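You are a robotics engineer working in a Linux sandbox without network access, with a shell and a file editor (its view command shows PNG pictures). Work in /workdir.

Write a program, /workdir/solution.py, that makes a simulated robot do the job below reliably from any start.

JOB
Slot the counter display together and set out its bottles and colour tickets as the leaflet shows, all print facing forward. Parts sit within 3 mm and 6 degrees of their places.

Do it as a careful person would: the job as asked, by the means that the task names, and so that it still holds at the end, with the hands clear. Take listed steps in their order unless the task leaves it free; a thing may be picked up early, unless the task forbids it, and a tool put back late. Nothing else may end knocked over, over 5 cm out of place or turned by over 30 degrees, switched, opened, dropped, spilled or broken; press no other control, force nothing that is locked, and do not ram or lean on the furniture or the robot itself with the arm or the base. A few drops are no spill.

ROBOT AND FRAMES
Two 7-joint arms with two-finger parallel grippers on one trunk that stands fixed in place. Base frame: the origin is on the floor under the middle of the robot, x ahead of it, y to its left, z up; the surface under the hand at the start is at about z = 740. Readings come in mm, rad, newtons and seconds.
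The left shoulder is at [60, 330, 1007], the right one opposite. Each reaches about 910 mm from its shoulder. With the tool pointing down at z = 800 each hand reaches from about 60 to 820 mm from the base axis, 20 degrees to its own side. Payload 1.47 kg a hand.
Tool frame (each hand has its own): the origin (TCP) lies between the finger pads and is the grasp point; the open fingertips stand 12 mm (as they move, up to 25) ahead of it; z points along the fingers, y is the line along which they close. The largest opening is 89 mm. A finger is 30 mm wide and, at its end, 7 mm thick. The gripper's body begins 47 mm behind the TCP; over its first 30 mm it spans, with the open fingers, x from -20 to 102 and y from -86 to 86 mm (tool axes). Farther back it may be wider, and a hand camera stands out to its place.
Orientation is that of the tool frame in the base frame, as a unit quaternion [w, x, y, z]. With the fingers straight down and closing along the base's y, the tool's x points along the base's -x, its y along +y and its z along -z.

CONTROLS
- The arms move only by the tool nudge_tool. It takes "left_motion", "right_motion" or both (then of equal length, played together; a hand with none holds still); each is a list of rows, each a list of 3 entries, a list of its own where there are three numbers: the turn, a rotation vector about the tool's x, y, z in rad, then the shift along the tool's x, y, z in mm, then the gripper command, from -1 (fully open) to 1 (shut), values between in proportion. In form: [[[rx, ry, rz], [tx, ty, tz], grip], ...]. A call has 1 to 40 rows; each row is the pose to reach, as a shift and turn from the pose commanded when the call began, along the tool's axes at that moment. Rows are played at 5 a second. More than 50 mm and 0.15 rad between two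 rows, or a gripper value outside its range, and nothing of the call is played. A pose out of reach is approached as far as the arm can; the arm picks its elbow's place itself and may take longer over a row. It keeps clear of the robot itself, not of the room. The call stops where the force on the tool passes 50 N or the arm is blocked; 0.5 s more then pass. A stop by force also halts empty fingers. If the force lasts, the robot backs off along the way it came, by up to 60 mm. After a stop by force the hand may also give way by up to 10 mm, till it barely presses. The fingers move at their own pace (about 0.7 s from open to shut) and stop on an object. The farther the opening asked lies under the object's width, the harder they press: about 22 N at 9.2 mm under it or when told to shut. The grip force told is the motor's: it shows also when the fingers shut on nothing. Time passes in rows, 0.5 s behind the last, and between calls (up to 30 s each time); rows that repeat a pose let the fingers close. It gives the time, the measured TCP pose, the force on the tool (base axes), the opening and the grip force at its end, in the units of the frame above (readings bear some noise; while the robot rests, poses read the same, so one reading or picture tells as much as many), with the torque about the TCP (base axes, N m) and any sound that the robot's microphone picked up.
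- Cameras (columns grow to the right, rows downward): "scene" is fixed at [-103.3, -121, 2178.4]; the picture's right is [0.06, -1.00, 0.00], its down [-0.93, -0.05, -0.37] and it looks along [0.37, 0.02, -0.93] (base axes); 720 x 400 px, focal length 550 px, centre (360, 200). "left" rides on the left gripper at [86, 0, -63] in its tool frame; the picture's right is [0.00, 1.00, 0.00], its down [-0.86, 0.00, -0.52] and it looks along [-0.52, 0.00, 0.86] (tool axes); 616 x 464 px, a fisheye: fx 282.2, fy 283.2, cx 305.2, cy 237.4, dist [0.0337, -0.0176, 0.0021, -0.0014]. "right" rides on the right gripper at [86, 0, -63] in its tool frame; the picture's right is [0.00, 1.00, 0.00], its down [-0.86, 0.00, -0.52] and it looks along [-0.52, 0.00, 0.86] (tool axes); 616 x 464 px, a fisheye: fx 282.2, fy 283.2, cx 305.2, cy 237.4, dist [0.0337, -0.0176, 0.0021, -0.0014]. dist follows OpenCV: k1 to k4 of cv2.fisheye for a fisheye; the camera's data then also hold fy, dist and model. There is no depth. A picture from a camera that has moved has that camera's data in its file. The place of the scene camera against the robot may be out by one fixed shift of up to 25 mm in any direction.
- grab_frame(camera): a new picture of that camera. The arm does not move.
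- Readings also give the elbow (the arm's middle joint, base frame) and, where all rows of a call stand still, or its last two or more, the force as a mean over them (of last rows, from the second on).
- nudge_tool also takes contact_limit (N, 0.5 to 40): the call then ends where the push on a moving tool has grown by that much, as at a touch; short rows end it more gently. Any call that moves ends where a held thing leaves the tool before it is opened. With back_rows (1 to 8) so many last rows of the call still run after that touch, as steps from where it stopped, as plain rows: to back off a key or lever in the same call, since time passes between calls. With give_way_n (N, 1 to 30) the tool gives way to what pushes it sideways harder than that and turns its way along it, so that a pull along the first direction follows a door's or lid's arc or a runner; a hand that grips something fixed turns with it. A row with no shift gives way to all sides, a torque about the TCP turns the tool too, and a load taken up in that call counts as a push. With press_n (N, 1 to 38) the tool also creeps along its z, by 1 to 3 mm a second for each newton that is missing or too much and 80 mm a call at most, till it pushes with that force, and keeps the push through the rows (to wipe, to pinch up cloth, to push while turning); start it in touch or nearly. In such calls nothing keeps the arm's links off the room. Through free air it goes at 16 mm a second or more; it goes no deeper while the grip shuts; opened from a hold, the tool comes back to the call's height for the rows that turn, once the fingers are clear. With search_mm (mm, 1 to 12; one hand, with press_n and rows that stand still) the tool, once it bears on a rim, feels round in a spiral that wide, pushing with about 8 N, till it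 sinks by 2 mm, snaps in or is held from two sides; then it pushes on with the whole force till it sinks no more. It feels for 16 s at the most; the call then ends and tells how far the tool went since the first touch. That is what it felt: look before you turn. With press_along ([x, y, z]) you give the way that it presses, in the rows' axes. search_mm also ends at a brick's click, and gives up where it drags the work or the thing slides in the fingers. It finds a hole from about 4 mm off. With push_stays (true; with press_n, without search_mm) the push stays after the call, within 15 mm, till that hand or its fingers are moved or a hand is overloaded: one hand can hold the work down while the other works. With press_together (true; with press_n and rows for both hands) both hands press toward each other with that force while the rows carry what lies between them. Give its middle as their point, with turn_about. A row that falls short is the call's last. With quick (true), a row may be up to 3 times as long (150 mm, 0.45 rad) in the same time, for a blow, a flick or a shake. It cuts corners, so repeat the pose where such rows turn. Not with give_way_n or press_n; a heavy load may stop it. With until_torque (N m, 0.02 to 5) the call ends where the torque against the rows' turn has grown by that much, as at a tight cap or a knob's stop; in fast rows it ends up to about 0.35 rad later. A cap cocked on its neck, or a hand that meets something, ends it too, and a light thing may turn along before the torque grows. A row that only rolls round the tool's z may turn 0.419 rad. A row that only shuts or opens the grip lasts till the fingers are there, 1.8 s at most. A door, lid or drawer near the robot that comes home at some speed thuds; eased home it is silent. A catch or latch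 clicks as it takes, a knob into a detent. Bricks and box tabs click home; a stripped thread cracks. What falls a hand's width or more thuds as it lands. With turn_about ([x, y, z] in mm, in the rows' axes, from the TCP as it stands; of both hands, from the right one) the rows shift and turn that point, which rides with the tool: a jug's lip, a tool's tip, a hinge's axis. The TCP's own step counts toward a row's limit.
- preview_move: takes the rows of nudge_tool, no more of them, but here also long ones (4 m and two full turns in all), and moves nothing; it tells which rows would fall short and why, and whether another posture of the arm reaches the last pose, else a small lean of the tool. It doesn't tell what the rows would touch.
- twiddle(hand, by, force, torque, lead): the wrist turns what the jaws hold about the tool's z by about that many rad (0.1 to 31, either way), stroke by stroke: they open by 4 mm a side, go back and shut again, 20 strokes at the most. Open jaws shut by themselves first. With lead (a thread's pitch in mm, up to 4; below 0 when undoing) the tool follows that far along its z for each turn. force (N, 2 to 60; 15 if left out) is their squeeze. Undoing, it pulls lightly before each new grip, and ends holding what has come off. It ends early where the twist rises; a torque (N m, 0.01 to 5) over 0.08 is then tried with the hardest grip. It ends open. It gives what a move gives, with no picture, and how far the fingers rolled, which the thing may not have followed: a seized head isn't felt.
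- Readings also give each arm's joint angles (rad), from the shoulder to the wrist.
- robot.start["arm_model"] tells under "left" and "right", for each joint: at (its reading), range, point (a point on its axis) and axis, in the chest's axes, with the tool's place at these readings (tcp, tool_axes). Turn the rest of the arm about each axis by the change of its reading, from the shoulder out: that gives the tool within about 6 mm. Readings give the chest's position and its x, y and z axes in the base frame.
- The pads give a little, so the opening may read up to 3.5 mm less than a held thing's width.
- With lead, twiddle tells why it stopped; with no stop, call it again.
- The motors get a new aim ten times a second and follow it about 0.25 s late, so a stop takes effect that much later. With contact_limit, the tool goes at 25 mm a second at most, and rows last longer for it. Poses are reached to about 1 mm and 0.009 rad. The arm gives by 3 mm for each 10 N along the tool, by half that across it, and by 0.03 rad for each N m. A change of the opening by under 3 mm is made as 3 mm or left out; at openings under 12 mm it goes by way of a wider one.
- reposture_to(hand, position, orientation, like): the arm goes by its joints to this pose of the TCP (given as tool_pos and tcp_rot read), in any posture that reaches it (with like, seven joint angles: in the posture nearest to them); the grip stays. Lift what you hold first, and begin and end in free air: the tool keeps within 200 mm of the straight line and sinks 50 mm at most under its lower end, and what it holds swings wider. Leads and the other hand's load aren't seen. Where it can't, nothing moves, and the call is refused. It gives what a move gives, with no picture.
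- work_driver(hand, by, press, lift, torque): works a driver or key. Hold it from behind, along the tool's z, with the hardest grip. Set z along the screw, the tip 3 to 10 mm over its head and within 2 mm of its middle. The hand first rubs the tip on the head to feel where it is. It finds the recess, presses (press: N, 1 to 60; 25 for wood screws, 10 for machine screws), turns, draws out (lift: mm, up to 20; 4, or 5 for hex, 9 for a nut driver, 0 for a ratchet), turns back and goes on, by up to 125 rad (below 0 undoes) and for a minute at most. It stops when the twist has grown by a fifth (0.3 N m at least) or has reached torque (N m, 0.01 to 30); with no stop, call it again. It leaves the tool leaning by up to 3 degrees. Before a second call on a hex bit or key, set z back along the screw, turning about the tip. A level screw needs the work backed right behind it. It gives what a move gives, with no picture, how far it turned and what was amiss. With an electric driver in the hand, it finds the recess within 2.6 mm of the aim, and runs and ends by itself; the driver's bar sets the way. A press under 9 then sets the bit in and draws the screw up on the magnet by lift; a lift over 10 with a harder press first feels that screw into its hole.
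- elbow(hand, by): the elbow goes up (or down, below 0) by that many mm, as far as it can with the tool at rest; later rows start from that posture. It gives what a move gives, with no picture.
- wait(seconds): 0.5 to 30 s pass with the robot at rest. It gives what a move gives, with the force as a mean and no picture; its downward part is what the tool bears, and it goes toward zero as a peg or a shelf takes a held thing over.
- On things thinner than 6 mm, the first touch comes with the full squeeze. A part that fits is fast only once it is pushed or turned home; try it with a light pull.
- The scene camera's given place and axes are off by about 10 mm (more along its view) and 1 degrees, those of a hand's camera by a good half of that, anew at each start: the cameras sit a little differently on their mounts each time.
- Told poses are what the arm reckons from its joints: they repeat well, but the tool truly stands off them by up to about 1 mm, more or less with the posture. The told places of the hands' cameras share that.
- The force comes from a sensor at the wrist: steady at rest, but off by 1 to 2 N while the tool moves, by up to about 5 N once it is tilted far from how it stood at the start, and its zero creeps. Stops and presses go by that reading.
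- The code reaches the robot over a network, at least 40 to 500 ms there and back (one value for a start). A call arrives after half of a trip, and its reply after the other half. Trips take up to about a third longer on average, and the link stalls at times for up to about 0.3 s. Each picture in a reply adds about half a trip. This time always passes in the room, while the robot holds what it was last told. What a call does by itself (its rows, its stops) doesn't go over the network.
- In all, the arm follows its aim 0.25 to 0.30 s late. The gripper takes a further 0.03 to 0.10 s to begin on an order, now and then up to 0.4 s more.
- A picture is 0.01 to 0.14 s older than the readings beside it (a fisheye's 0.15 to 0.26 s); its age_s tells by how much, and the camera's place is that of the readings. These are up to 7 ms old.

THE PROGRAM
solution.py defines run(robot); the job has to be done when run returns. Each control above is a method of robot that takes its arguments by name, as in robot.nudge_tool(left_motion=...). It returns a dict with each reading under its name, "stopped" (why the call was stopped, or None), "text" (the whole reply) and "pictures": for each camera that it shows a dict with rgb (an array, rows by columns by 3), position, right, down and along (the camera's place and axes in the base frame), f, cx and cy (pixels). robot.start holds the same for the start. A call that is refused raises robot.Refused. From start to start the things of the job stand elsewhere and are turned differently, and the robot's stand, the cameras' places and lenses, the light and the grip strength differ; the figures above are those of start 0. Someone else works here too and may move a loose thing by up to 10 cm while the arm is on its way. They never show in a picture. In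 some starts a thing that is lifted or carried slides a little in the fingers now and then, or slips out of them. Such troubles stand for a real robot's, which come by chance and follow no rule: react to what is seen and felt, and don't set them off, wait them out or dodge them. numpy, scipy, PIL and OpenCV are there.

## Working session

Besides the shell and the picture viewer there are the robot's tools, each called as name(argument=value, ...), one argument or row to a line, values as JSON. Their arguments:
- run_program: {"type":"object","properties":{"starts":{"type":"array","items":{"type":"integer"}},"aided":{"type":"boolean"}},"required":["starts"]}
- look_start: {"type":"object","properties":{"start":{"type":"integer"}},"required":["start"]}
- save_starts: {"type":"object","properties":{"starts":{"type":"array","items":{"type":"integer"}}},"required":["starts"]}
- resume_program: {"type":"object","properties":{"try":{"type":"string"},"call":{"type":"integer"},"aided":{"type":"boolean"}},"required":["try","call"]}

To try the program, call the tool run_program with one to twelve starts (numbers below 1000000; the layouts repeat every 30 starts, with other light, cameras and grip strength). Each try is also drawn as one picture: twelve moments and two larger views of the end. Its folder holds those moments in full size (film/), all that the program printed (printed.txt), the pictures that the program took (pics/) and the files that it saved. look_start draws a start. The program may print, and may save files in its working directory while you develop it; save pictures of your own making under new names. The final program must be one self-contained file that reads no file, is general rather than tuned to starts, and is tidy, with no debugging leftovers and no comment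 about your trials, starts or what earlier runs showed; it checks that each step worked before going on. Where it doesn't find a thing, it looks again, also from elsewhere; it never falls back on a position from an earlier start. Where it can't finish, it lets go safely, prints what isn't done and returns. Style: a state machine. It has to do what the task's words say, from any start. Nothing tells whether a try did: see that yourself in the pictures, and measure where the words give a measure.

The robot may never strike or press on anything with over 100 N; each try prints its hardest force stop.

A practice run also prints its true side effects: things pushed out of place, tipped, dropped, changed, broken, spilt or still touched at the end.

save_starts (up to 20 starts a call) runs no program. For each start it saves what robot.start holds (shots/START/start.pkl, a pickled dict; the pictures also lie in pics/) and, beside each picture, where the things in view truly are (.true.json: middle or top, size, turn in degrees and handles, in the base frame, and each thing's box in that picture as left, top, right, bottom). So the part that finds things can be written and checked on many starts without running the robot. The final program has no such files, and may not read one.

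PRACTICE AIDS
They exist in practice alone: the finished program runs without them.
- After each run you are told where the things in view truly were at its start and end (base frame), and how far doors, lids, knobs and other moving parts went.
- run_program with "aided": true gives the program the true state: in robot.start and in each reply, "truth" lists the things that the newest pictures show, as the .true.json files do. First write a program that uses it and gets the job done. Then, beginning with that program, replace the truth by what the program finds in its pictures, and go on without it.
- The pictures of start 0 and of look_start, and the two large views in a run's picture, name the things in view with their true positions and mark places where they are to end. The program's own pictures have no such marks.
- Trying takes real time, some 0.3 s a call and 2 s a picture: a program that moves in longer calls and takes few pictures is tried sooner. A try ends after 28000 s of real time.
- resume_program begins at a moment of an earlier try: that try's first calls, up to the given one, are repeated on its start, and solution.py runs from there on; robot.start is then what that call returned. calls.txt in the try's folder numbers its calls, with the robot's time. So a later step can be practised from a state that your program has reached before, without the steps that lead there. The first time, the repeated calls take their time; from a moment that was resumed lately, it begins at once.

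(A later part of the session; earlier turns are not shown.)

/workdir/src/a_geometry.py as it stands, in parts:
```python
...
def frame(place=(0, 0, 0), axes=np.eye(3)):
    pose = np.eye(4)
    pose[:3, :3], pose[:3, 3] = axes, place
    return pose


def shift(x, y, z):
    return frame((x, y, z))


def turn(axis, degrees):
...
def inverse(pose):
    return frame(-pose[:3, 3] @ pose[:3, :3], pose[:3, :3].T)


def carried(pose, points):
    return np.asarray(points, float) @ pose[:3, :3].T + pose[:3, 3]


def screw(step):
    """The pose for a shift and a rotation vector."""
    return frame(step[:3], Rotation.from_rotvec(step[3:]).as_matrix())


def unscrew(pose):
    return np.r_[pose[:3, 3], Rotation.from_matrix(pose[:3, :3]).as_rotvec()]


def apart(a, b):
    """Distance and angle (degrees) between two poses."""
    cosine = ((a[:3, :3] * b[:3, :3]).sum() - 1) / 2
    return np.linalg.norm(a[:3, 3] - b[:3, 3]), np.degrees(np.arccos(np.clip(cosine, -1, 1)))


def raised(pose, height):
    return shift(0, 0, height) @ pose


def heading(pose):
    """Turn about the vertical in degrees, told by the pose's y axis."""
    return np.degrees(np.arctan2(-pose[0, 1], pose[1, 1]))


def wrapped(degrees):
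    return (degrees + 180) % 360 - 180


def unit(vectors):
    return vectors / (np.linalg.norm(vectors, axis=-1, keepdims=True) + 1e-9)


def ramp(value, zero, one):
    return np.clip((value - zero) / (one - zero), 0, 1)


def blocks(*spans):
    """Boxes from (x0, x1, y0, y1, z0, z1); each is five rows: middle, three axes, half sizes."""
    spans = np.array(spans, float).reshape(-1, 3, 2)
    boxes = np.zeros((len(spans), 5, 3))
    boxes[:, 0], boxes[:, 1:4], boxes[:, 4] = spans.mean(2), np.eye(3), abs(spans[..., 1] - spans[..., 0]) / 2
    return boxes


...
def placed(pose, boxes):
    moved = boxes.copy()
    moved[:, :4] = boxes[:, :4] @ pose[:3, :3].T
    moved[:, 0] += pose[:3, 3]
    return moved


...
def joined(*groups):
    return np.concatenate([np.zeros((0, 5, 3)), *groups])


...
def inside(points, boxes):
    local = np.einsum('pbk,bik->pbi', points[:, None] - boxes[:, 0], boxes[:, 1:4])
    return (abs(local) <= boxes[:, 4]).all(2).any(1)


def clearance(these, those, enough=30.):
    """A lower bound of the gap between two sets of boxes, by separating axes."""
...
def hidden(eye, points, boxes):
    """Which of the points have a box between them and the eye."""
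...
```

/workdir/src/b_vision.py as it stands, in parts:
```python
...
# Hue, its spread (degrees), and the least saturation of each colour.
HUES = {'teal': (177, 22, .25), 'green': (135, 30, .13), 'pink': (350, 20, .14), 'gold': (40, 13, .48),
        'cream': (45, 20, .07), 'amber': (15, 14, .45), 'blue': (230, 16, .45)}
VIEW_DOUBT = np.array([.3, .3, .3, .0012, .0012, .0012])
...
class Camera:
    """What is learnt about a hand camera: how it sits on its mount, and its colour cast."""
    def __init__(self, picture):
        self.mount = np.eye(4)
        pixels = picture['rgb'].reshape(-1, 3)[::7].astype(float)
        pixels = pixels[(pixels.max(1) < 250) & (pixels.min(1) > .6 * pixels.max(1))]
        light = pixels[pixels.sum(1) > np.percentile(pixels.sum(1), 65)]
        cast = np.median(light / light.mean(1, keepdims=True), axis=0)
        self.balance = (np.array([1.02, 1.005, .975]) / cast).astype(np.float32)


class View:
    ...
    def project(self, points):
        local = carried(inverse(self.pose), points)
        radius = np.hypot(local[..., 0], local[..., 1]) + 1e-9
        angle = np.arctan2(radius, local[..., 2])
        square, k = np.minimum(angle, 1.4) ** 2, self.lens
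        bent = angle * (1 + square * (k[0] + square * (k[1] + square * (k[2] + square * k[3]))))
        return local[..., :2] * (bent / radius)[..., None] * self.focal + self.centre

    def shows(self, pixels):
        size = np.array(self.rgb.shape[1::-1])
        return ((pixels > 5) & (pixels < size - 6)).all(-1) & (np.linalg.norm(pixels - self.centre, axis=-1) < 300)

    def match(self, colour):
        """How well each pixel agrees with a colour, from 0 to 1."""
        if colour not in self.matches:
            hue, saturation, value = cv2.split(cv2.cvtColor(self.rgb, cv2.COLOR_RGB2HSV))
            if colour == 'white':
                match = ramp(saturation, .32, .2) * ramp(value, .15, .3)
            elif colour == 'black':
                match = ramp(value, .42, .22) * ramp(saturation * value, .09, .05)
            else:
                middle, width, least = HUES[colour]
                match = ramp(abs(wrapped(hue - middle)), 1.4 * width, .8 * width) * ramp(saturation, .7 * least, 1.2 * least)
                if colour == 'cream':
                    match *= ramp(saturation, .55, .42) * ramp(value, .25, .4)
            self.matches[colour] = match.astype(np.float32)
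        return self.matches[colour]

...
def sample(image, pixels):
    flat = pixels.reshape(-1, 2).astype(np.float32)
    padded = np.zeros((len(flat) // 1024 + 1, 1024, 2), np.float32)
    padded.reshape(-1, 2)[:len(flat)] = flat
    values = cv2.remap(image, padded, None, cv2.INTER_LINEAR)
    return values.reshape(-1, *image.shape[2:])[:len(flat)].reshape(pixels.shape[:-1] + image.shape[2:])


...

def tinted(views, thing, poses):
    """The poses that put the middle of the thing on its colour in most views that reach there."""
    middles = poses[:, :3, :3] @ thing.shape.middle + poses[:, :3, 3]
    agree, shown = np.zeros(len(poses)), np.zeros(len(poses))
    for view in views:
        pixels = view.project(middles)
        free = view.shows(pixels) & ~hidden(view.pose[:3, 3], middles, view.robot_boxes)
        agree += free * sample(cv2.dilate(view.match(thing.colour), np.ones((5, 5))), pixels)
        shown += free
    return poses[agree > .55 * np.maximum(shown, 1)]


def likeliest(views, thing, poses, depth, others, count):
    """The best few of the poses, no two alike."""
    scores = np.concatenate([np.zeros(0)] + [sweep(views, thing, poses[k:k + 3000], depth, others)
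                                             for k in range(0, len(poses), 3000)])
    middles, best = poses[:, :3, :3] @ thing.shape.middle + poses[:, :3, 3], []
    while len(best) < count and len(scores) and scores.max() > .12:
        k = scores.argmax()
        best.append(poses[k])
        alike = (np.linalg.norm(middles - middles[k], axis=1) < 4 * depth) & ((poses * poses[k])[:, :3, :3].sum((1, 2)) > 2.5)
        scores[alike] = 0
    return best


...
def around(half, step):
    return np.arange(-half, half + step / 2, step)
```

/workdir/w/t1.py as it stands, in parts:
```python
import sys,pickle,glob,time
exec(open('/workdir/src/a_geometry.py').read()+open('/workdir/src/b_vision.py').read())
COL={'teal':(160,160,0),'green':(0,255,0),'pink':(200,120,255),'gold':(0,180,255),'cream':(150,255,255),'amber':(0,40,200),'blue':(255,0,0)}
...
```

```bash
cd /workdir
python - <<'E'
import re
p='src/b_vision.py'; s=open(p).read()
s=s.replace("'gold': (40, 13, .48)","'gold': (40, 13, .4)").replace("'cream': (45, 20, .07)","'cream': (45, 20, .1)").replace("'amber': (15, 14, .45), 'blue': (230, 16, .45)","'amber': (15, 14, .4), 'blue': (230, 16, .38)")
s=s.replace("""        self.mount = np.eye(4)
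        pixels =""","""        self.mount = np.eye(4)
        self.balance_on(picture)

    def balance_on(self, picture):
        pixels =""").replace("np.percentile(pixels.sum(1), 65)","np.percentile(pixels.sum(1), 80)")
s=s.replace("match = ramp(saturation, .32, .2) * ramp(value, .15, .3)","match = ramp(saturation, .32, .2) * ramp(value, .15, .3)\n                match *= ramp((self.rgb[..., 2] - self.rgb[..., 0]) / (value + .01), .13, .06)")
s=s.replace("""                if colour == 'cream':""","""                match *= ramp(saturation * value, .015, .035)
                if colour == 'cream':""")
a=s.index("def tinted("); b=s.index("def likeliest(")
s=s[:a]+'''def tinted(views, colour, points):
    """Which points show the colour, with some edge near by, in most of the views that reach them."""
    agree, shown = np.zeros(len(points)), np.zeros(len(points))
    for view in views:
        pixels = view.project(points)
        free = view.shows(pixels) & ~hidden(view.pose[:3, 3], points, view.robot_boxes)
        edges = cv2.morphologyEx(view.rgb.mean(2), cv2.MORPH_GRADIENT, np.ones((3, 3))) > .06
        likely = cv2.dilate(view.match(colour), np.ones((5, 5))) * cv2.dilate(edges.astype(np.uint8), np.ones((61, 61)))
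        agree += free * sample(likely, pixels)
        shown += free
    return agree > .55 * np.maximum(shown, 1)


'''+s[b:]
open(p,'w').write(s)
E
cat > src/c_arm.py <<'E'


# ---------------------------------------------------------------- the arms

class Trouble(Exception):
    """A step did not work as planned."""


DOWN = frame(axes=np.diag([-1., 1, -1]))
CAMERA_PLACE = np.array([86., 0, -63])
STRETCH_LIMIT, TRAVEL_GAP, TRAVEL_STEP = 645., 12., 32.
PALM = blocks((-22, 35, -54, 54, -80, -46), (-37, 37, -50, 50, -150, -80), (-58, -33, -25, 25, -118, -80),
              (73, 112, -14, 14, -97, -62), (35, 112, -12, 12, -160, -90), (-46, 46, -56, 46, -305, -150))


def attitude(yaw, lean=0.):
    """The tool pointing down, leaning about its closing axis (above 0 lifts the camera) and turned."""
    return turn('z', yaw) @ turn('y', lean) @ DOWN


def tip_length(opening):
    return np.sqrt(55 ** 2 - (opening / 2 - 9) ** 2) - 29.9


def hand_boxes(opening):
    """The hand in the tool's frame; the first four boxes are the fingers' ends."""
    half, tip = opening / 2, tip_length(opening)
    swing = np.arcsin((half - 9) / 55) + np.radians(28)
    wide, high = 36.5 + 51 * np.sin(swing), 51 * np.cos(swing) - 91
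    parts = [(15, half, half + 7, tip - 12, tip), (16, half, half + 12.5, tip - 38, tip - 12),
             (10, half + 2, half + 22, tip - 52, tip - 38), (16, half + 4, half + 33, -76, tip - 52),
             (8, 20, (half + 33 + wide) / 2, -80, (tip - 54 + high + 9) / 2), (8, 20, wide, -95, high + 8)]
    return joined(blocks(*[(-x, x, s * a, s * b, c, d) for x, a, b, c, d in parts for s in (-1, 1)]), PALM)


def line(start, end, step, spin=None):
    """Evenly spaced poses after start up to end; spin is the turn about the vertical on the way."""
    spin = wrapped(heading(end) - heading(start)) if spin is None else spin
    first, last = ((turn('z', -heading(pose)) @ pose)[:3, :3] for pose in (start, end))
    tilt, way = Rotation.from_matrix(first.T @ last).as_rotvec(), end[:3, 3] - start[:3, 3]
    count = int(max(np.linalg.norm(way) / step, (abs(np.radians(spin)) + np.linalg.norm(tilt)) / .11)) + 1
    return [frame(start[:3, 3] + way * s) @ turn('z', heading(start) + spin * s) @ frame(axes=first) @ screw(np.r_[0, 0, 0, tilt * s])
            for s in np.arange(1, count + 1) / count]


class Link:
    """The robot's controls, with the newest readings kept."""

    def __init__(self, robot):
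        self.robot, self.reading = robot, robot.start

    def call(self, control, **arguments):
        try:
            reply = getattr(self.robot, control)(**arguments)
        except self.robot.Refused as refusal:
            raise Trouble(f'{control} was refused: {refusal}')
        if 'left_tool_pos' in reply:
            self.reading = reply
        DEV.call(control, arguments, reply)  #DEV
        return reply


class Arm:
    """One arm: its readings, what it can reach, the room it takes up, and its moves."""

    def __init__(self, link, name):
        self.link, self.name, self.side = link, name, 1 if name == 'left' else -1
        self.shoulder = np.array(link.reading['chest position']) + link.robot.start['arm_model'][name]['point'][0]
        self.camera = Camera(link.robot.start['pictures'][name])
        self.rest = frame(self.shoulder + [330, -50 * self.side, 85]) @ attitude(70 * self.side)
        self.asked_opening, self.asked_axes = 89., self.pose[:3, :3]
        self.load, self.grip = None, None

    def read(self, key):
        return self.link.reading[f'{self.name}_{key}']

    @property
    def pose(self):
        w, x, y, z = self.read('tcp_rot')
        return frame(self.read('tool_pos'), Rotation.from_quat([x, y, z, w]).as_matrix())

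    def joints(self, pose):
        """Where the tool's axis meets the wrist, the wrist and the raised elbow are for a pose."""
        cuff = pose[:3, 3] - 247 * pose[:3, 2]
        out = cuff - self.shoulder
        wrist = cuff - 76 * unit(out - pose[:3, 2] * (out @ pose[:3, 2]))
        span, along = np.linalg.norm(wrist - self.shoulder), unit(wrist - self.shoulder)
        ahead = (span ** 2 + 297.7 ** 2 - 351.2 ** 2) / (2 * span)
        up = unit(np.array([0, 0, 1]) - along * along[2])
        return cuff, wrist, self.shoulder + along * ahead + up * np.sqrt(max(297.7 ** 2 - ahead ** 2, 0))

    def posture(self, pose):
        """The arm's stretch, the wrist's bend, and its roll, which cannot pass 0 or 360 degrees."""
        cuff, wrist, elbow = self.joints(pose)
        out, forearm = cuff - wrist, wrist - elbow
        bend = np.degrees(np.arctan2(forearm @ out / 76, forearm @ pose[:3, 2])) - 12.7
        roll = np.degrees(np.arctan2(-out @ pose[:3, 1], -out @ pose[:3, 0])) % 360
        return np.linalg.norm(wrist - self.shoulder), bend, roll

    def strain(self, pose):
        """How awkward a pose is; infinite where the arm cannot take it."""
        stretch, bend, roll = self.posture(pose)
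        slack = 180 - abs(roll - 180)
        if not 240 < stretch < STRETCH_LIMIT or bend < 4 or slack < 16:
            return np.inf
        return sum(max(0, excess) ** 2 for excess in ((stretch - 612) / 16, (300 - stretch) / 30, (22 - bend) / 12, (45 - slack) / 16))

    def eased(self, pose):
        """The pose, tilted toward the shoulder if that brings it into reach."""
        toward = heading(frame(axes=np.outer(pose[:3, 3] - self.shoulder, [0, 1, 0]))) + 90
        for degrees in (0, 2, 4, 7, 10, 14, 18):
            tilted = frame(pose[:3, 3]) @ turn('z', toward) @ turn('y', -degrees) @ turn('z', -toward) @ frame(axes=pose[:3, :3])
            if self.posture(tilted)[0] < STRETCH_LIMIT - 3:
                return tilted
        return pose

    def boxes(self, pose=None, opening=None):
        """The hand and arm as they stand, or as they would stand at a pose."""
        cuff, wrist, elbow = self.joints(self.pose if pose is None else pose)
        if pose is None:
            pose, elbow = self.pose, np.array(self.read('elbow'))
        across = np.cross(cuff - wrist, pose[:3, 2])
        return joined(placed(pose, hand_boxes(self.read('opening') if opening is None else opening)),
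                      bar(cuff, wrist, across, 140, 92), bar(wrist, elbow, across, 125, 95),
                      bar(elbow, self.shoulder, np.cross(wrist - self.shoulder, [0, 0, 1]), 130, 110))

    def gap(self, pose, obstacles, opening=None):
        """The room that the arm and its load would have at a pose."""
        load = [placed(pose @ inverse(self.grip), self.load.shape.boxes)] if self.load else []
        return clearance(joined(self.boxes(pose, opening), *load), obstacles)

    def route(self, goal, obstacles, opening=None):
        """Legs of poses that lead to the goal clear of the obstacles, or None."""
        start = self.pose
        roll = 180 + self.side * np.degrees(self.read('joint angles')[6])
        spin = wrapped(heading(goal) - heading(start))
        spin += 360 * round((self.posture(goal)[2] - roll - spin) / 360)
        ends = [min(TRAVEL_GAP, self.gap(pose, obstacles, opening) - 1) for pose in (start, goal)]
        slack = min(14, 178 - abs(roll - 180), 178 - abs(self.posture(start)[2] - 180))

        def passable(leg, need):
            for pose in leg:
                stretch, bend, roll = self.posture(pose)
                if not 225 < stretch < STRETCH_LIMIT + 3 or bend < -5 or 180 - abs(roll - 180) < slack:
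                    return False
            return all(self.gap(pose, obstacles, opening) >= need for pose in leg)

        def over(pose, height):
            return self.eased(raised(pose, height - pose[2, 3]))

        direct = line(start, goal, TRAVEL_STEP, spin)
        if passable(direct[:-1], TRAVEL_GAP if len(direct) > 3 else min(ends)):
            return [direct]
        top = max(start[2, 3], goal[2, 3])
        for inward, height in itertools.product((None, 0, .3, .6), top + np.array([0, 30, 65, 105, 150, 200, 260])):
            first, last = over(start, height), over(goal, height)
            if inward is None:
                across = [line(first, last, TRAVEL_STEP, spin)]
            else:
                place = (1 - inward) * (first[:3, 3] + last[:3, 3]) / 2 + inward * self.rest[:3, 3]
                middle = over(frame(place) @ attitude(heading(start) + spin / 2), height)
                across = [line(a, b, TRAVEL_STEP, wrapped(heading(b) - heading(a) - spin / 2) + spin / 2)
                          for a, b in ((first, middle), (middle, last))]
            up, down = line(start, first, 24), line(last, goal, 20)
            if passable(up, ends[0]) and passable(down, ends[1]) and passable(sum(across, []), TRAVEL_GAP):
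                return [up, *across, down]
        return None

    def play(self, poses, **options):
        """Sends poses as rows. Returns why the arm stopped early, or None."""
        while poses:
            origin = self.pose
            if apart(origin, frame(axes=self.asked_axes))[1] < .7:
                origin[:3, :3] = self.asked_axes
            rows = [unscrew(inverse(origin) @ pose) for pose in poses[:40]]
            rows = list(itertools.takewhile(lambda row: np.linalg.norm(row[3:]) < 1.9, rows))
            command = float(np.clip(1 - 2 * self.asked_opening / 89, -1, 1))
            motion = [[row[3:].tolist(), row[:3].tolist(), command] for row in rows]
            stopped = self.link.call('nudge_tool', **{f'{self.name}_motion': motion}, **options)['stopped']
            self.asked_axes = (self.pose if stopped else poses[len(rows) - 1])[:3, :3]
            if self.load:
                self.load.pose = self.pose @ inverse(self.grip)
                if not self.holds():
                    raise Trouble(f'the {self.load.name} left the fingers')
            if stopped:
                return stopped
            distance, angle = apart(self.pose, poses[len(rows) - 1])
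            if distance > 10 or angle > 2.5:
                return 'it fell short'
            poses = poses[len(rows):]
        return None

    def holds(self):
        return self.read('opening') > max(1.5, self.load.width - 6)

    def follow(self, legs):
        stopped = self.play([pose for leg in legs for pose in leg + leg[-1:]])
        if stopped:
            raise Trouble(f'the {self.name} arm did not get through: {stopped}')

    def go(self, goal, step=10.):
        """A short move through free air."""
        self.follow([line(self.pose, goal, step)])

    def feel(self, goal, force, step=2.):
        """Moves gently toward the goal. Returns whether something was met."""
        return self.play(line(self.pose, goal, step), contact_limit=force) is not None

    def settle(self, goal):
        """Goes to the goal with a fading wobble, which keeps the wrist's joints from sticking short of it."""
        wobble = [goal @ screw(np.r_[0, 0, 0, .6 * size, .6 * size, size]) for size in (.024, -.018, .013, -.009, .006, -.003, 0)]
        self.follow([line(self.pose, goal, 10) + wobble])

    def set_fingers(self, opening, pose=None):
        self.asked_opening = opening
        self.play([frame(self.pose[:3, 3], self.asked_axes) if pose is None else pose] * 4)

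    def straighten(self, pose):
        """Goes to a pose high in free air by the joints, so that the elbow ends up on top."""
        out = pose[:3, 3] - self.shoulder
        like = [-self.side * np.arctan2(out[1], out[0]), -.4, 0, 2.1, 0, 1.5, self.side * np.radians(self.posture(pose)[2] - 180)]
        x, y, z, w = Rotation.from_matrix(pose[:3, :3]).as_quat().tolist()
        self.link.call('reposture_to', hand=self.name, position=pose[:3, 3].tolist(), orientation=[w, x, y, z],
                       like=[float(angle) for angle in like])
        self.asked_axes = pose[:3, :3]

    def swivel(self):
        """How far the elbow has swung out from its place on top."""
        return np.linalg.norm(self.joints(self.pose)[2] - self.read('elbow'))
E
cat > src/d_plan.py <<'E'


# ---------------------------------------------------------------- places and grasps

class Place:
    """Where a thing goes: its seat in the base's frame, and the things that take it there.

    stages are the heights over the seat at which it has to find its way into something, each with
    the direction in which it can miss: 'x', 'y' or 'xy'. entries are the points of the two side
    panels that it meets first.
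    """

    def __init__(self, thing, seat, stages, takers=(), entry=None, final=True):
        self.thing, self.seat, self.stages, self.takers, self.entry, self.final = thing, seat, stages, takers, entry, final
        self.depth = stages[0][0]

    def goal(self, base):
        """The seat as the takers stand now."""
        nominal = base.pose @ self.seat
        if self.entry:
            left, right = (carried(inverse(nominal) @ panel.pose, self.entry) for panel in self.takers)
            middle = (left + right) / 2
            yaw = np.degrees(np.arctan2(right[0] - left[0], abs(left[1] - right[1])) * np.sign(left[1]))
            return nominal @ shift(middle[0], middle[1], middle[2] - self.depth) @ turn('z', yaw)
        if self.takers and self.takers[0].kind == 'tier':
            pockets = carried(self.takers[0].pose, [(0, y, 12 - POCKET_DEPTH) for y in COLUMNS])
            nominal[:3, 3] = pockets[np.linalg.norm(pockets - nominal[:3, 3], axis=1).argmin()]
        return nominal


class Grasp:
    """A way to move a thing: the arm, the tool's pose on the thing, and the poses at both ends."""

    def __init__(self, arm, grip, width, opening, tilt, spin):
        self.arm, self.grip, self.width, self.opening, self.tilt, self.spin = arm, grip, width, opening, tilt, spin

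    def taking(self, thing):
        return thing.pose @ self.grip @ turn('x', self.tilt)

    def giving(self, goal):
        return goal @ turn('z', self.spin) @ self.grip


def pinch(point, yaw, lean, width):
    """The tool's pose with the pads on the vertical through point, their lowest corner level with it."""
    pose = attitude(yaw, lean)
    along = np.sign(lean) * min(abs(lean), 45) / 5 * -1
    corner = min((pose[:3, :3] @ [x - along, 0, 0])[2] for x in (-15, 15))
    return frame(np.array(point, float) - [0, 0, corner]) @ pose @ shift(-along, 0, -tip_length(width))


def hold_cost(thing, grip, width):
    """How badly the pads hold a plate: little of it between them, or its weight far to one side."""
    pads = np.array([(x, 0, tip_length(width) - z) for x in around(12, 6) for z in np.arange(3, 38, 6)])
    touching = carried(grip, pads)
    touching = touching[inside(touching, thing.shape.boxes)]
    if len(touching) < 9 or clearance(placed(grip, hand_boxes(width)[8:]), thing.shape.boxes) < 4:
        return np.inf
    lever = np.linalg.norm((touching.mean(0) - thing.shape.middle)[:2])
    return (len(pads) / len(touching) - 1) + (lever / 40) ** 2


def grips(thing):
    """Yields (cost, tool's pose on the thing, width there, opening to come and go with)."""
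    height, leans = thing.shape.height, (0, 10, -10, 20, -20, 30, -30, 40, 50, 60, 72, 85)
    if thing.kind in ('panel', 'strip'):
        if thing.kind == 'panel':
            width, yaws, points = 6, (0, 180), [(x, 0, z) for x in (-2, 10, 22) for z in (46, 58)]
        else:
            bites = {32: (26, 22), 44: (32, 25), 160: (40, 55, 28)}[round(height)]
            width, yaws, points = 4, (90, 270), [(0, y, height - bite) for y in around(75, 15) for bite in bites]
        for point, yaw, lean in itertools.product(points, yaws, leans):
            grip = pinch(point, yaw, lean, width)
            yield hold_cost(thing, grip, width) + (lean / 30) ** 2, grip, width, width + (22 if height > 150 else 14)
    elif thing.kind == 'tier':
        inner = np.sqrt({'cream': 17, 'gold': 19.5}[thing.colour] ** 2 - 15 ** 2)
        for side, y, yaw in itertools.product((-1, 1), COLUMNS, (90, 270)):
            yield (y / 50) ** 2, pinch((side * (25 + inner) / 2, y, 12.8 - POCKET_DEPTH), yaw, 0, 25 - inner), 25 - inner, 33 - inner
    elif thing.kind == 'ticket':
        for yaw, lean in itertools.product((0, 180), (-15, -22, -30, 22, 30, 40)):
            yield (lean / 30) ** 2 + (lean > 0), pinch((0, 0, TICKET_DEPTH + 3.5), yaw, lean, 34), 34, 42
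    elif thing.pose[2, 2] > .7:
        for yaw, lean in itertools.product(range(0, 360, 15), (0, 12, -12, 22, -22, 32, 42, 52)):
            grip = pinch((0, 0, height - CAP_HEIGHT), yaw, lean, 2 * CAP_RADIUS)
            yield ((lean - 12) / 30) ** 2, grip, 2 * CAP_RADIUS, 2 * CAP_RADIUS + 16
    else:
        up = np.degrees(np.arctan2(thing.pose[2, 1], thing.pose[2, 0]))
        for share, (yaw, sign), lean in itertools.product((.55, .65), ((0, 1), (180, -1)), (45, 55, 65, 73, 80, 88)):
            grip = shift(0, 0, share * height) @ attitude(up + yaw, sign * lean) @ shift(0, 0, 12 - tip_length(thing.diameter))
            yield (lean / 60) ** 2 + 1 - share, grip, thing.diameter, thing.diameter + 18


def spins(thing):
    """Turns about its own upright that leave a thing looking the same."""
    return {'bottle': range(0, 360, 15), 'tier': (0, 180)}.get(thing.kind, (0,))


def perch(arm, pose, height, obstacles, opening, gap):
    """A pose about height over another, a little to the front if need be, with room all round; or None."""
    for back, more in ((0, 0), (18, 0), (0, 25), (18, 25), (0, 60), (0, 110)):
        there = arm.eased(shift(-back, 0, height + more) @ pose)
        if arm.strain(there) < np.inf and arm.gap(there, obstacles, opening) >= gap:
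            return there
    return None


def plan_grasp(arms, thing, goal, depth, obstacles, skip=0):
    """The least awkward grasp that is in reach and has room, both at the thing and at its goal."""
    known = {}

    def remembered(function, arm, pose, *more):
        key = function, arm, pose.round(1).tobytes(), more
        if key not in known:
            known[key] = function(arm, pose, *more)
        return known[key]

    def reach(arm, pose, lift):
        return max(arm.strain(pose), arm.strain(raised(pose, lift)))

    def tightness(arm, pose, opening):
        gap = min(clearance(arm.boxes(raised(pose, height), opening), obstacles) for height in (0, 16, 34))
        return np.inf if gap < -2.5 or not arm.strain(arm.eased(raised(pose, 50))) < np.inf else (max(0, 7 - gap) / 2) ** 2

    options, tilts = [], {'strip': (0, 2, -2, 4, -4), 'tier': (0, 3, -3, 6, -6, 10, -10)}.get(thing.kind, (0,))
    for (cost, grip, width, opening), arm in itertools.product([g for g in grips(thing) if g[0] < np.inf], arms):
        take, tilt = min((reach(arm, Grasp(arm, grip, width, opening, tilt, 0).taking(thing), 14) / 2 + abs(tilt) / 2, tilt) for tilt in tilts)
        for spin in spins(thing) if take < np.inf else ():
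            grasp = Grasp(arm, grip, width, opening, tilt, spin)
            swing = abs(wrapped(heading(grasp.giving(goal)) - heading(grasp.taking(thing))))
            options.append((cost + take + remembered(reach, arm, grasp.giving(goal), depth + 18) + swing / 150, grasp))
    best = []
    for cost, grasp in sorted(options, key=lambda option: option[0]):
        if cost == np.inf or len(best) > skip and cost >= best[skip][0]:
            break
        cost += remembered(tightness, grasp.arm, grasp.giving(goal), grasp.width + 5)
        cost += remembered(tightness, grasp.arm, grasp.taking(thing), grasp.opening) if cost < np.inf else 0
        if cost < np.inf:
            best = sorted(best + [(cost, grasp)], key=lambda option: option[0])
    DEV.note('plan', thing.name, len(options), [(round(c, 1), g.arm.name, g.grip[:3, 3].round().tolist(), round(heading(g.taking(thing))), round(heading(g.giving(goal))), round(apart(attitude(heading(g.grip)), g.grip)[1]), g.tilt) for c, g in best[:1]])  #DEV
    return best[min(skip, len(best) - 1)][1] if best else None


def viewpoints(arm, focus, azimuth, slope, distance):
    """Tool poses whose camera sees the focus, best first: looking along azimuth, slope degrees down."""
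    wish = carried(turn('z', azimuth) @ turn('y', slope), (1, 0, 0))
    roll, options = arm.posture(arm.pose)[2], []
    for yaw, lean in itertools.product(range(0, 360, 15), (-48, -36, -24, -12, 0, 15, 30, 45, 60)):
        pose = attitude(yaw, lean)
        for aside, dip in itertools.product((0, -22, 22), (-15, 3)):
            ray = carried(pose @ turn('y', dip) @ turn('x', aside), (0, 0, 1))
            off = np.degrees(np.arccos(min(1, ray @ wish)))
            for scale in (1, 1.25, 1.55, 1.95) if off < 42 else ():
                there = frame(focus - ray * distance * scale - pose[:3, :3] @ CAMERA_PLACE) @ pose
                options.append(((off / 14) ** 2 + (aside / 30) ** 2 + .4 * (dip > 0) + 4 * (scale - 1), there))
    options = [(cost + arm.strain(there) / 2 + abs(arm.posture(there)[2] - roll) / 150, there) for cost, there in options]
    return [there for cost, there in sorted(options, key=lambda option: option[0]) if cost < np.inf]
E
```

```text
(no output)
```

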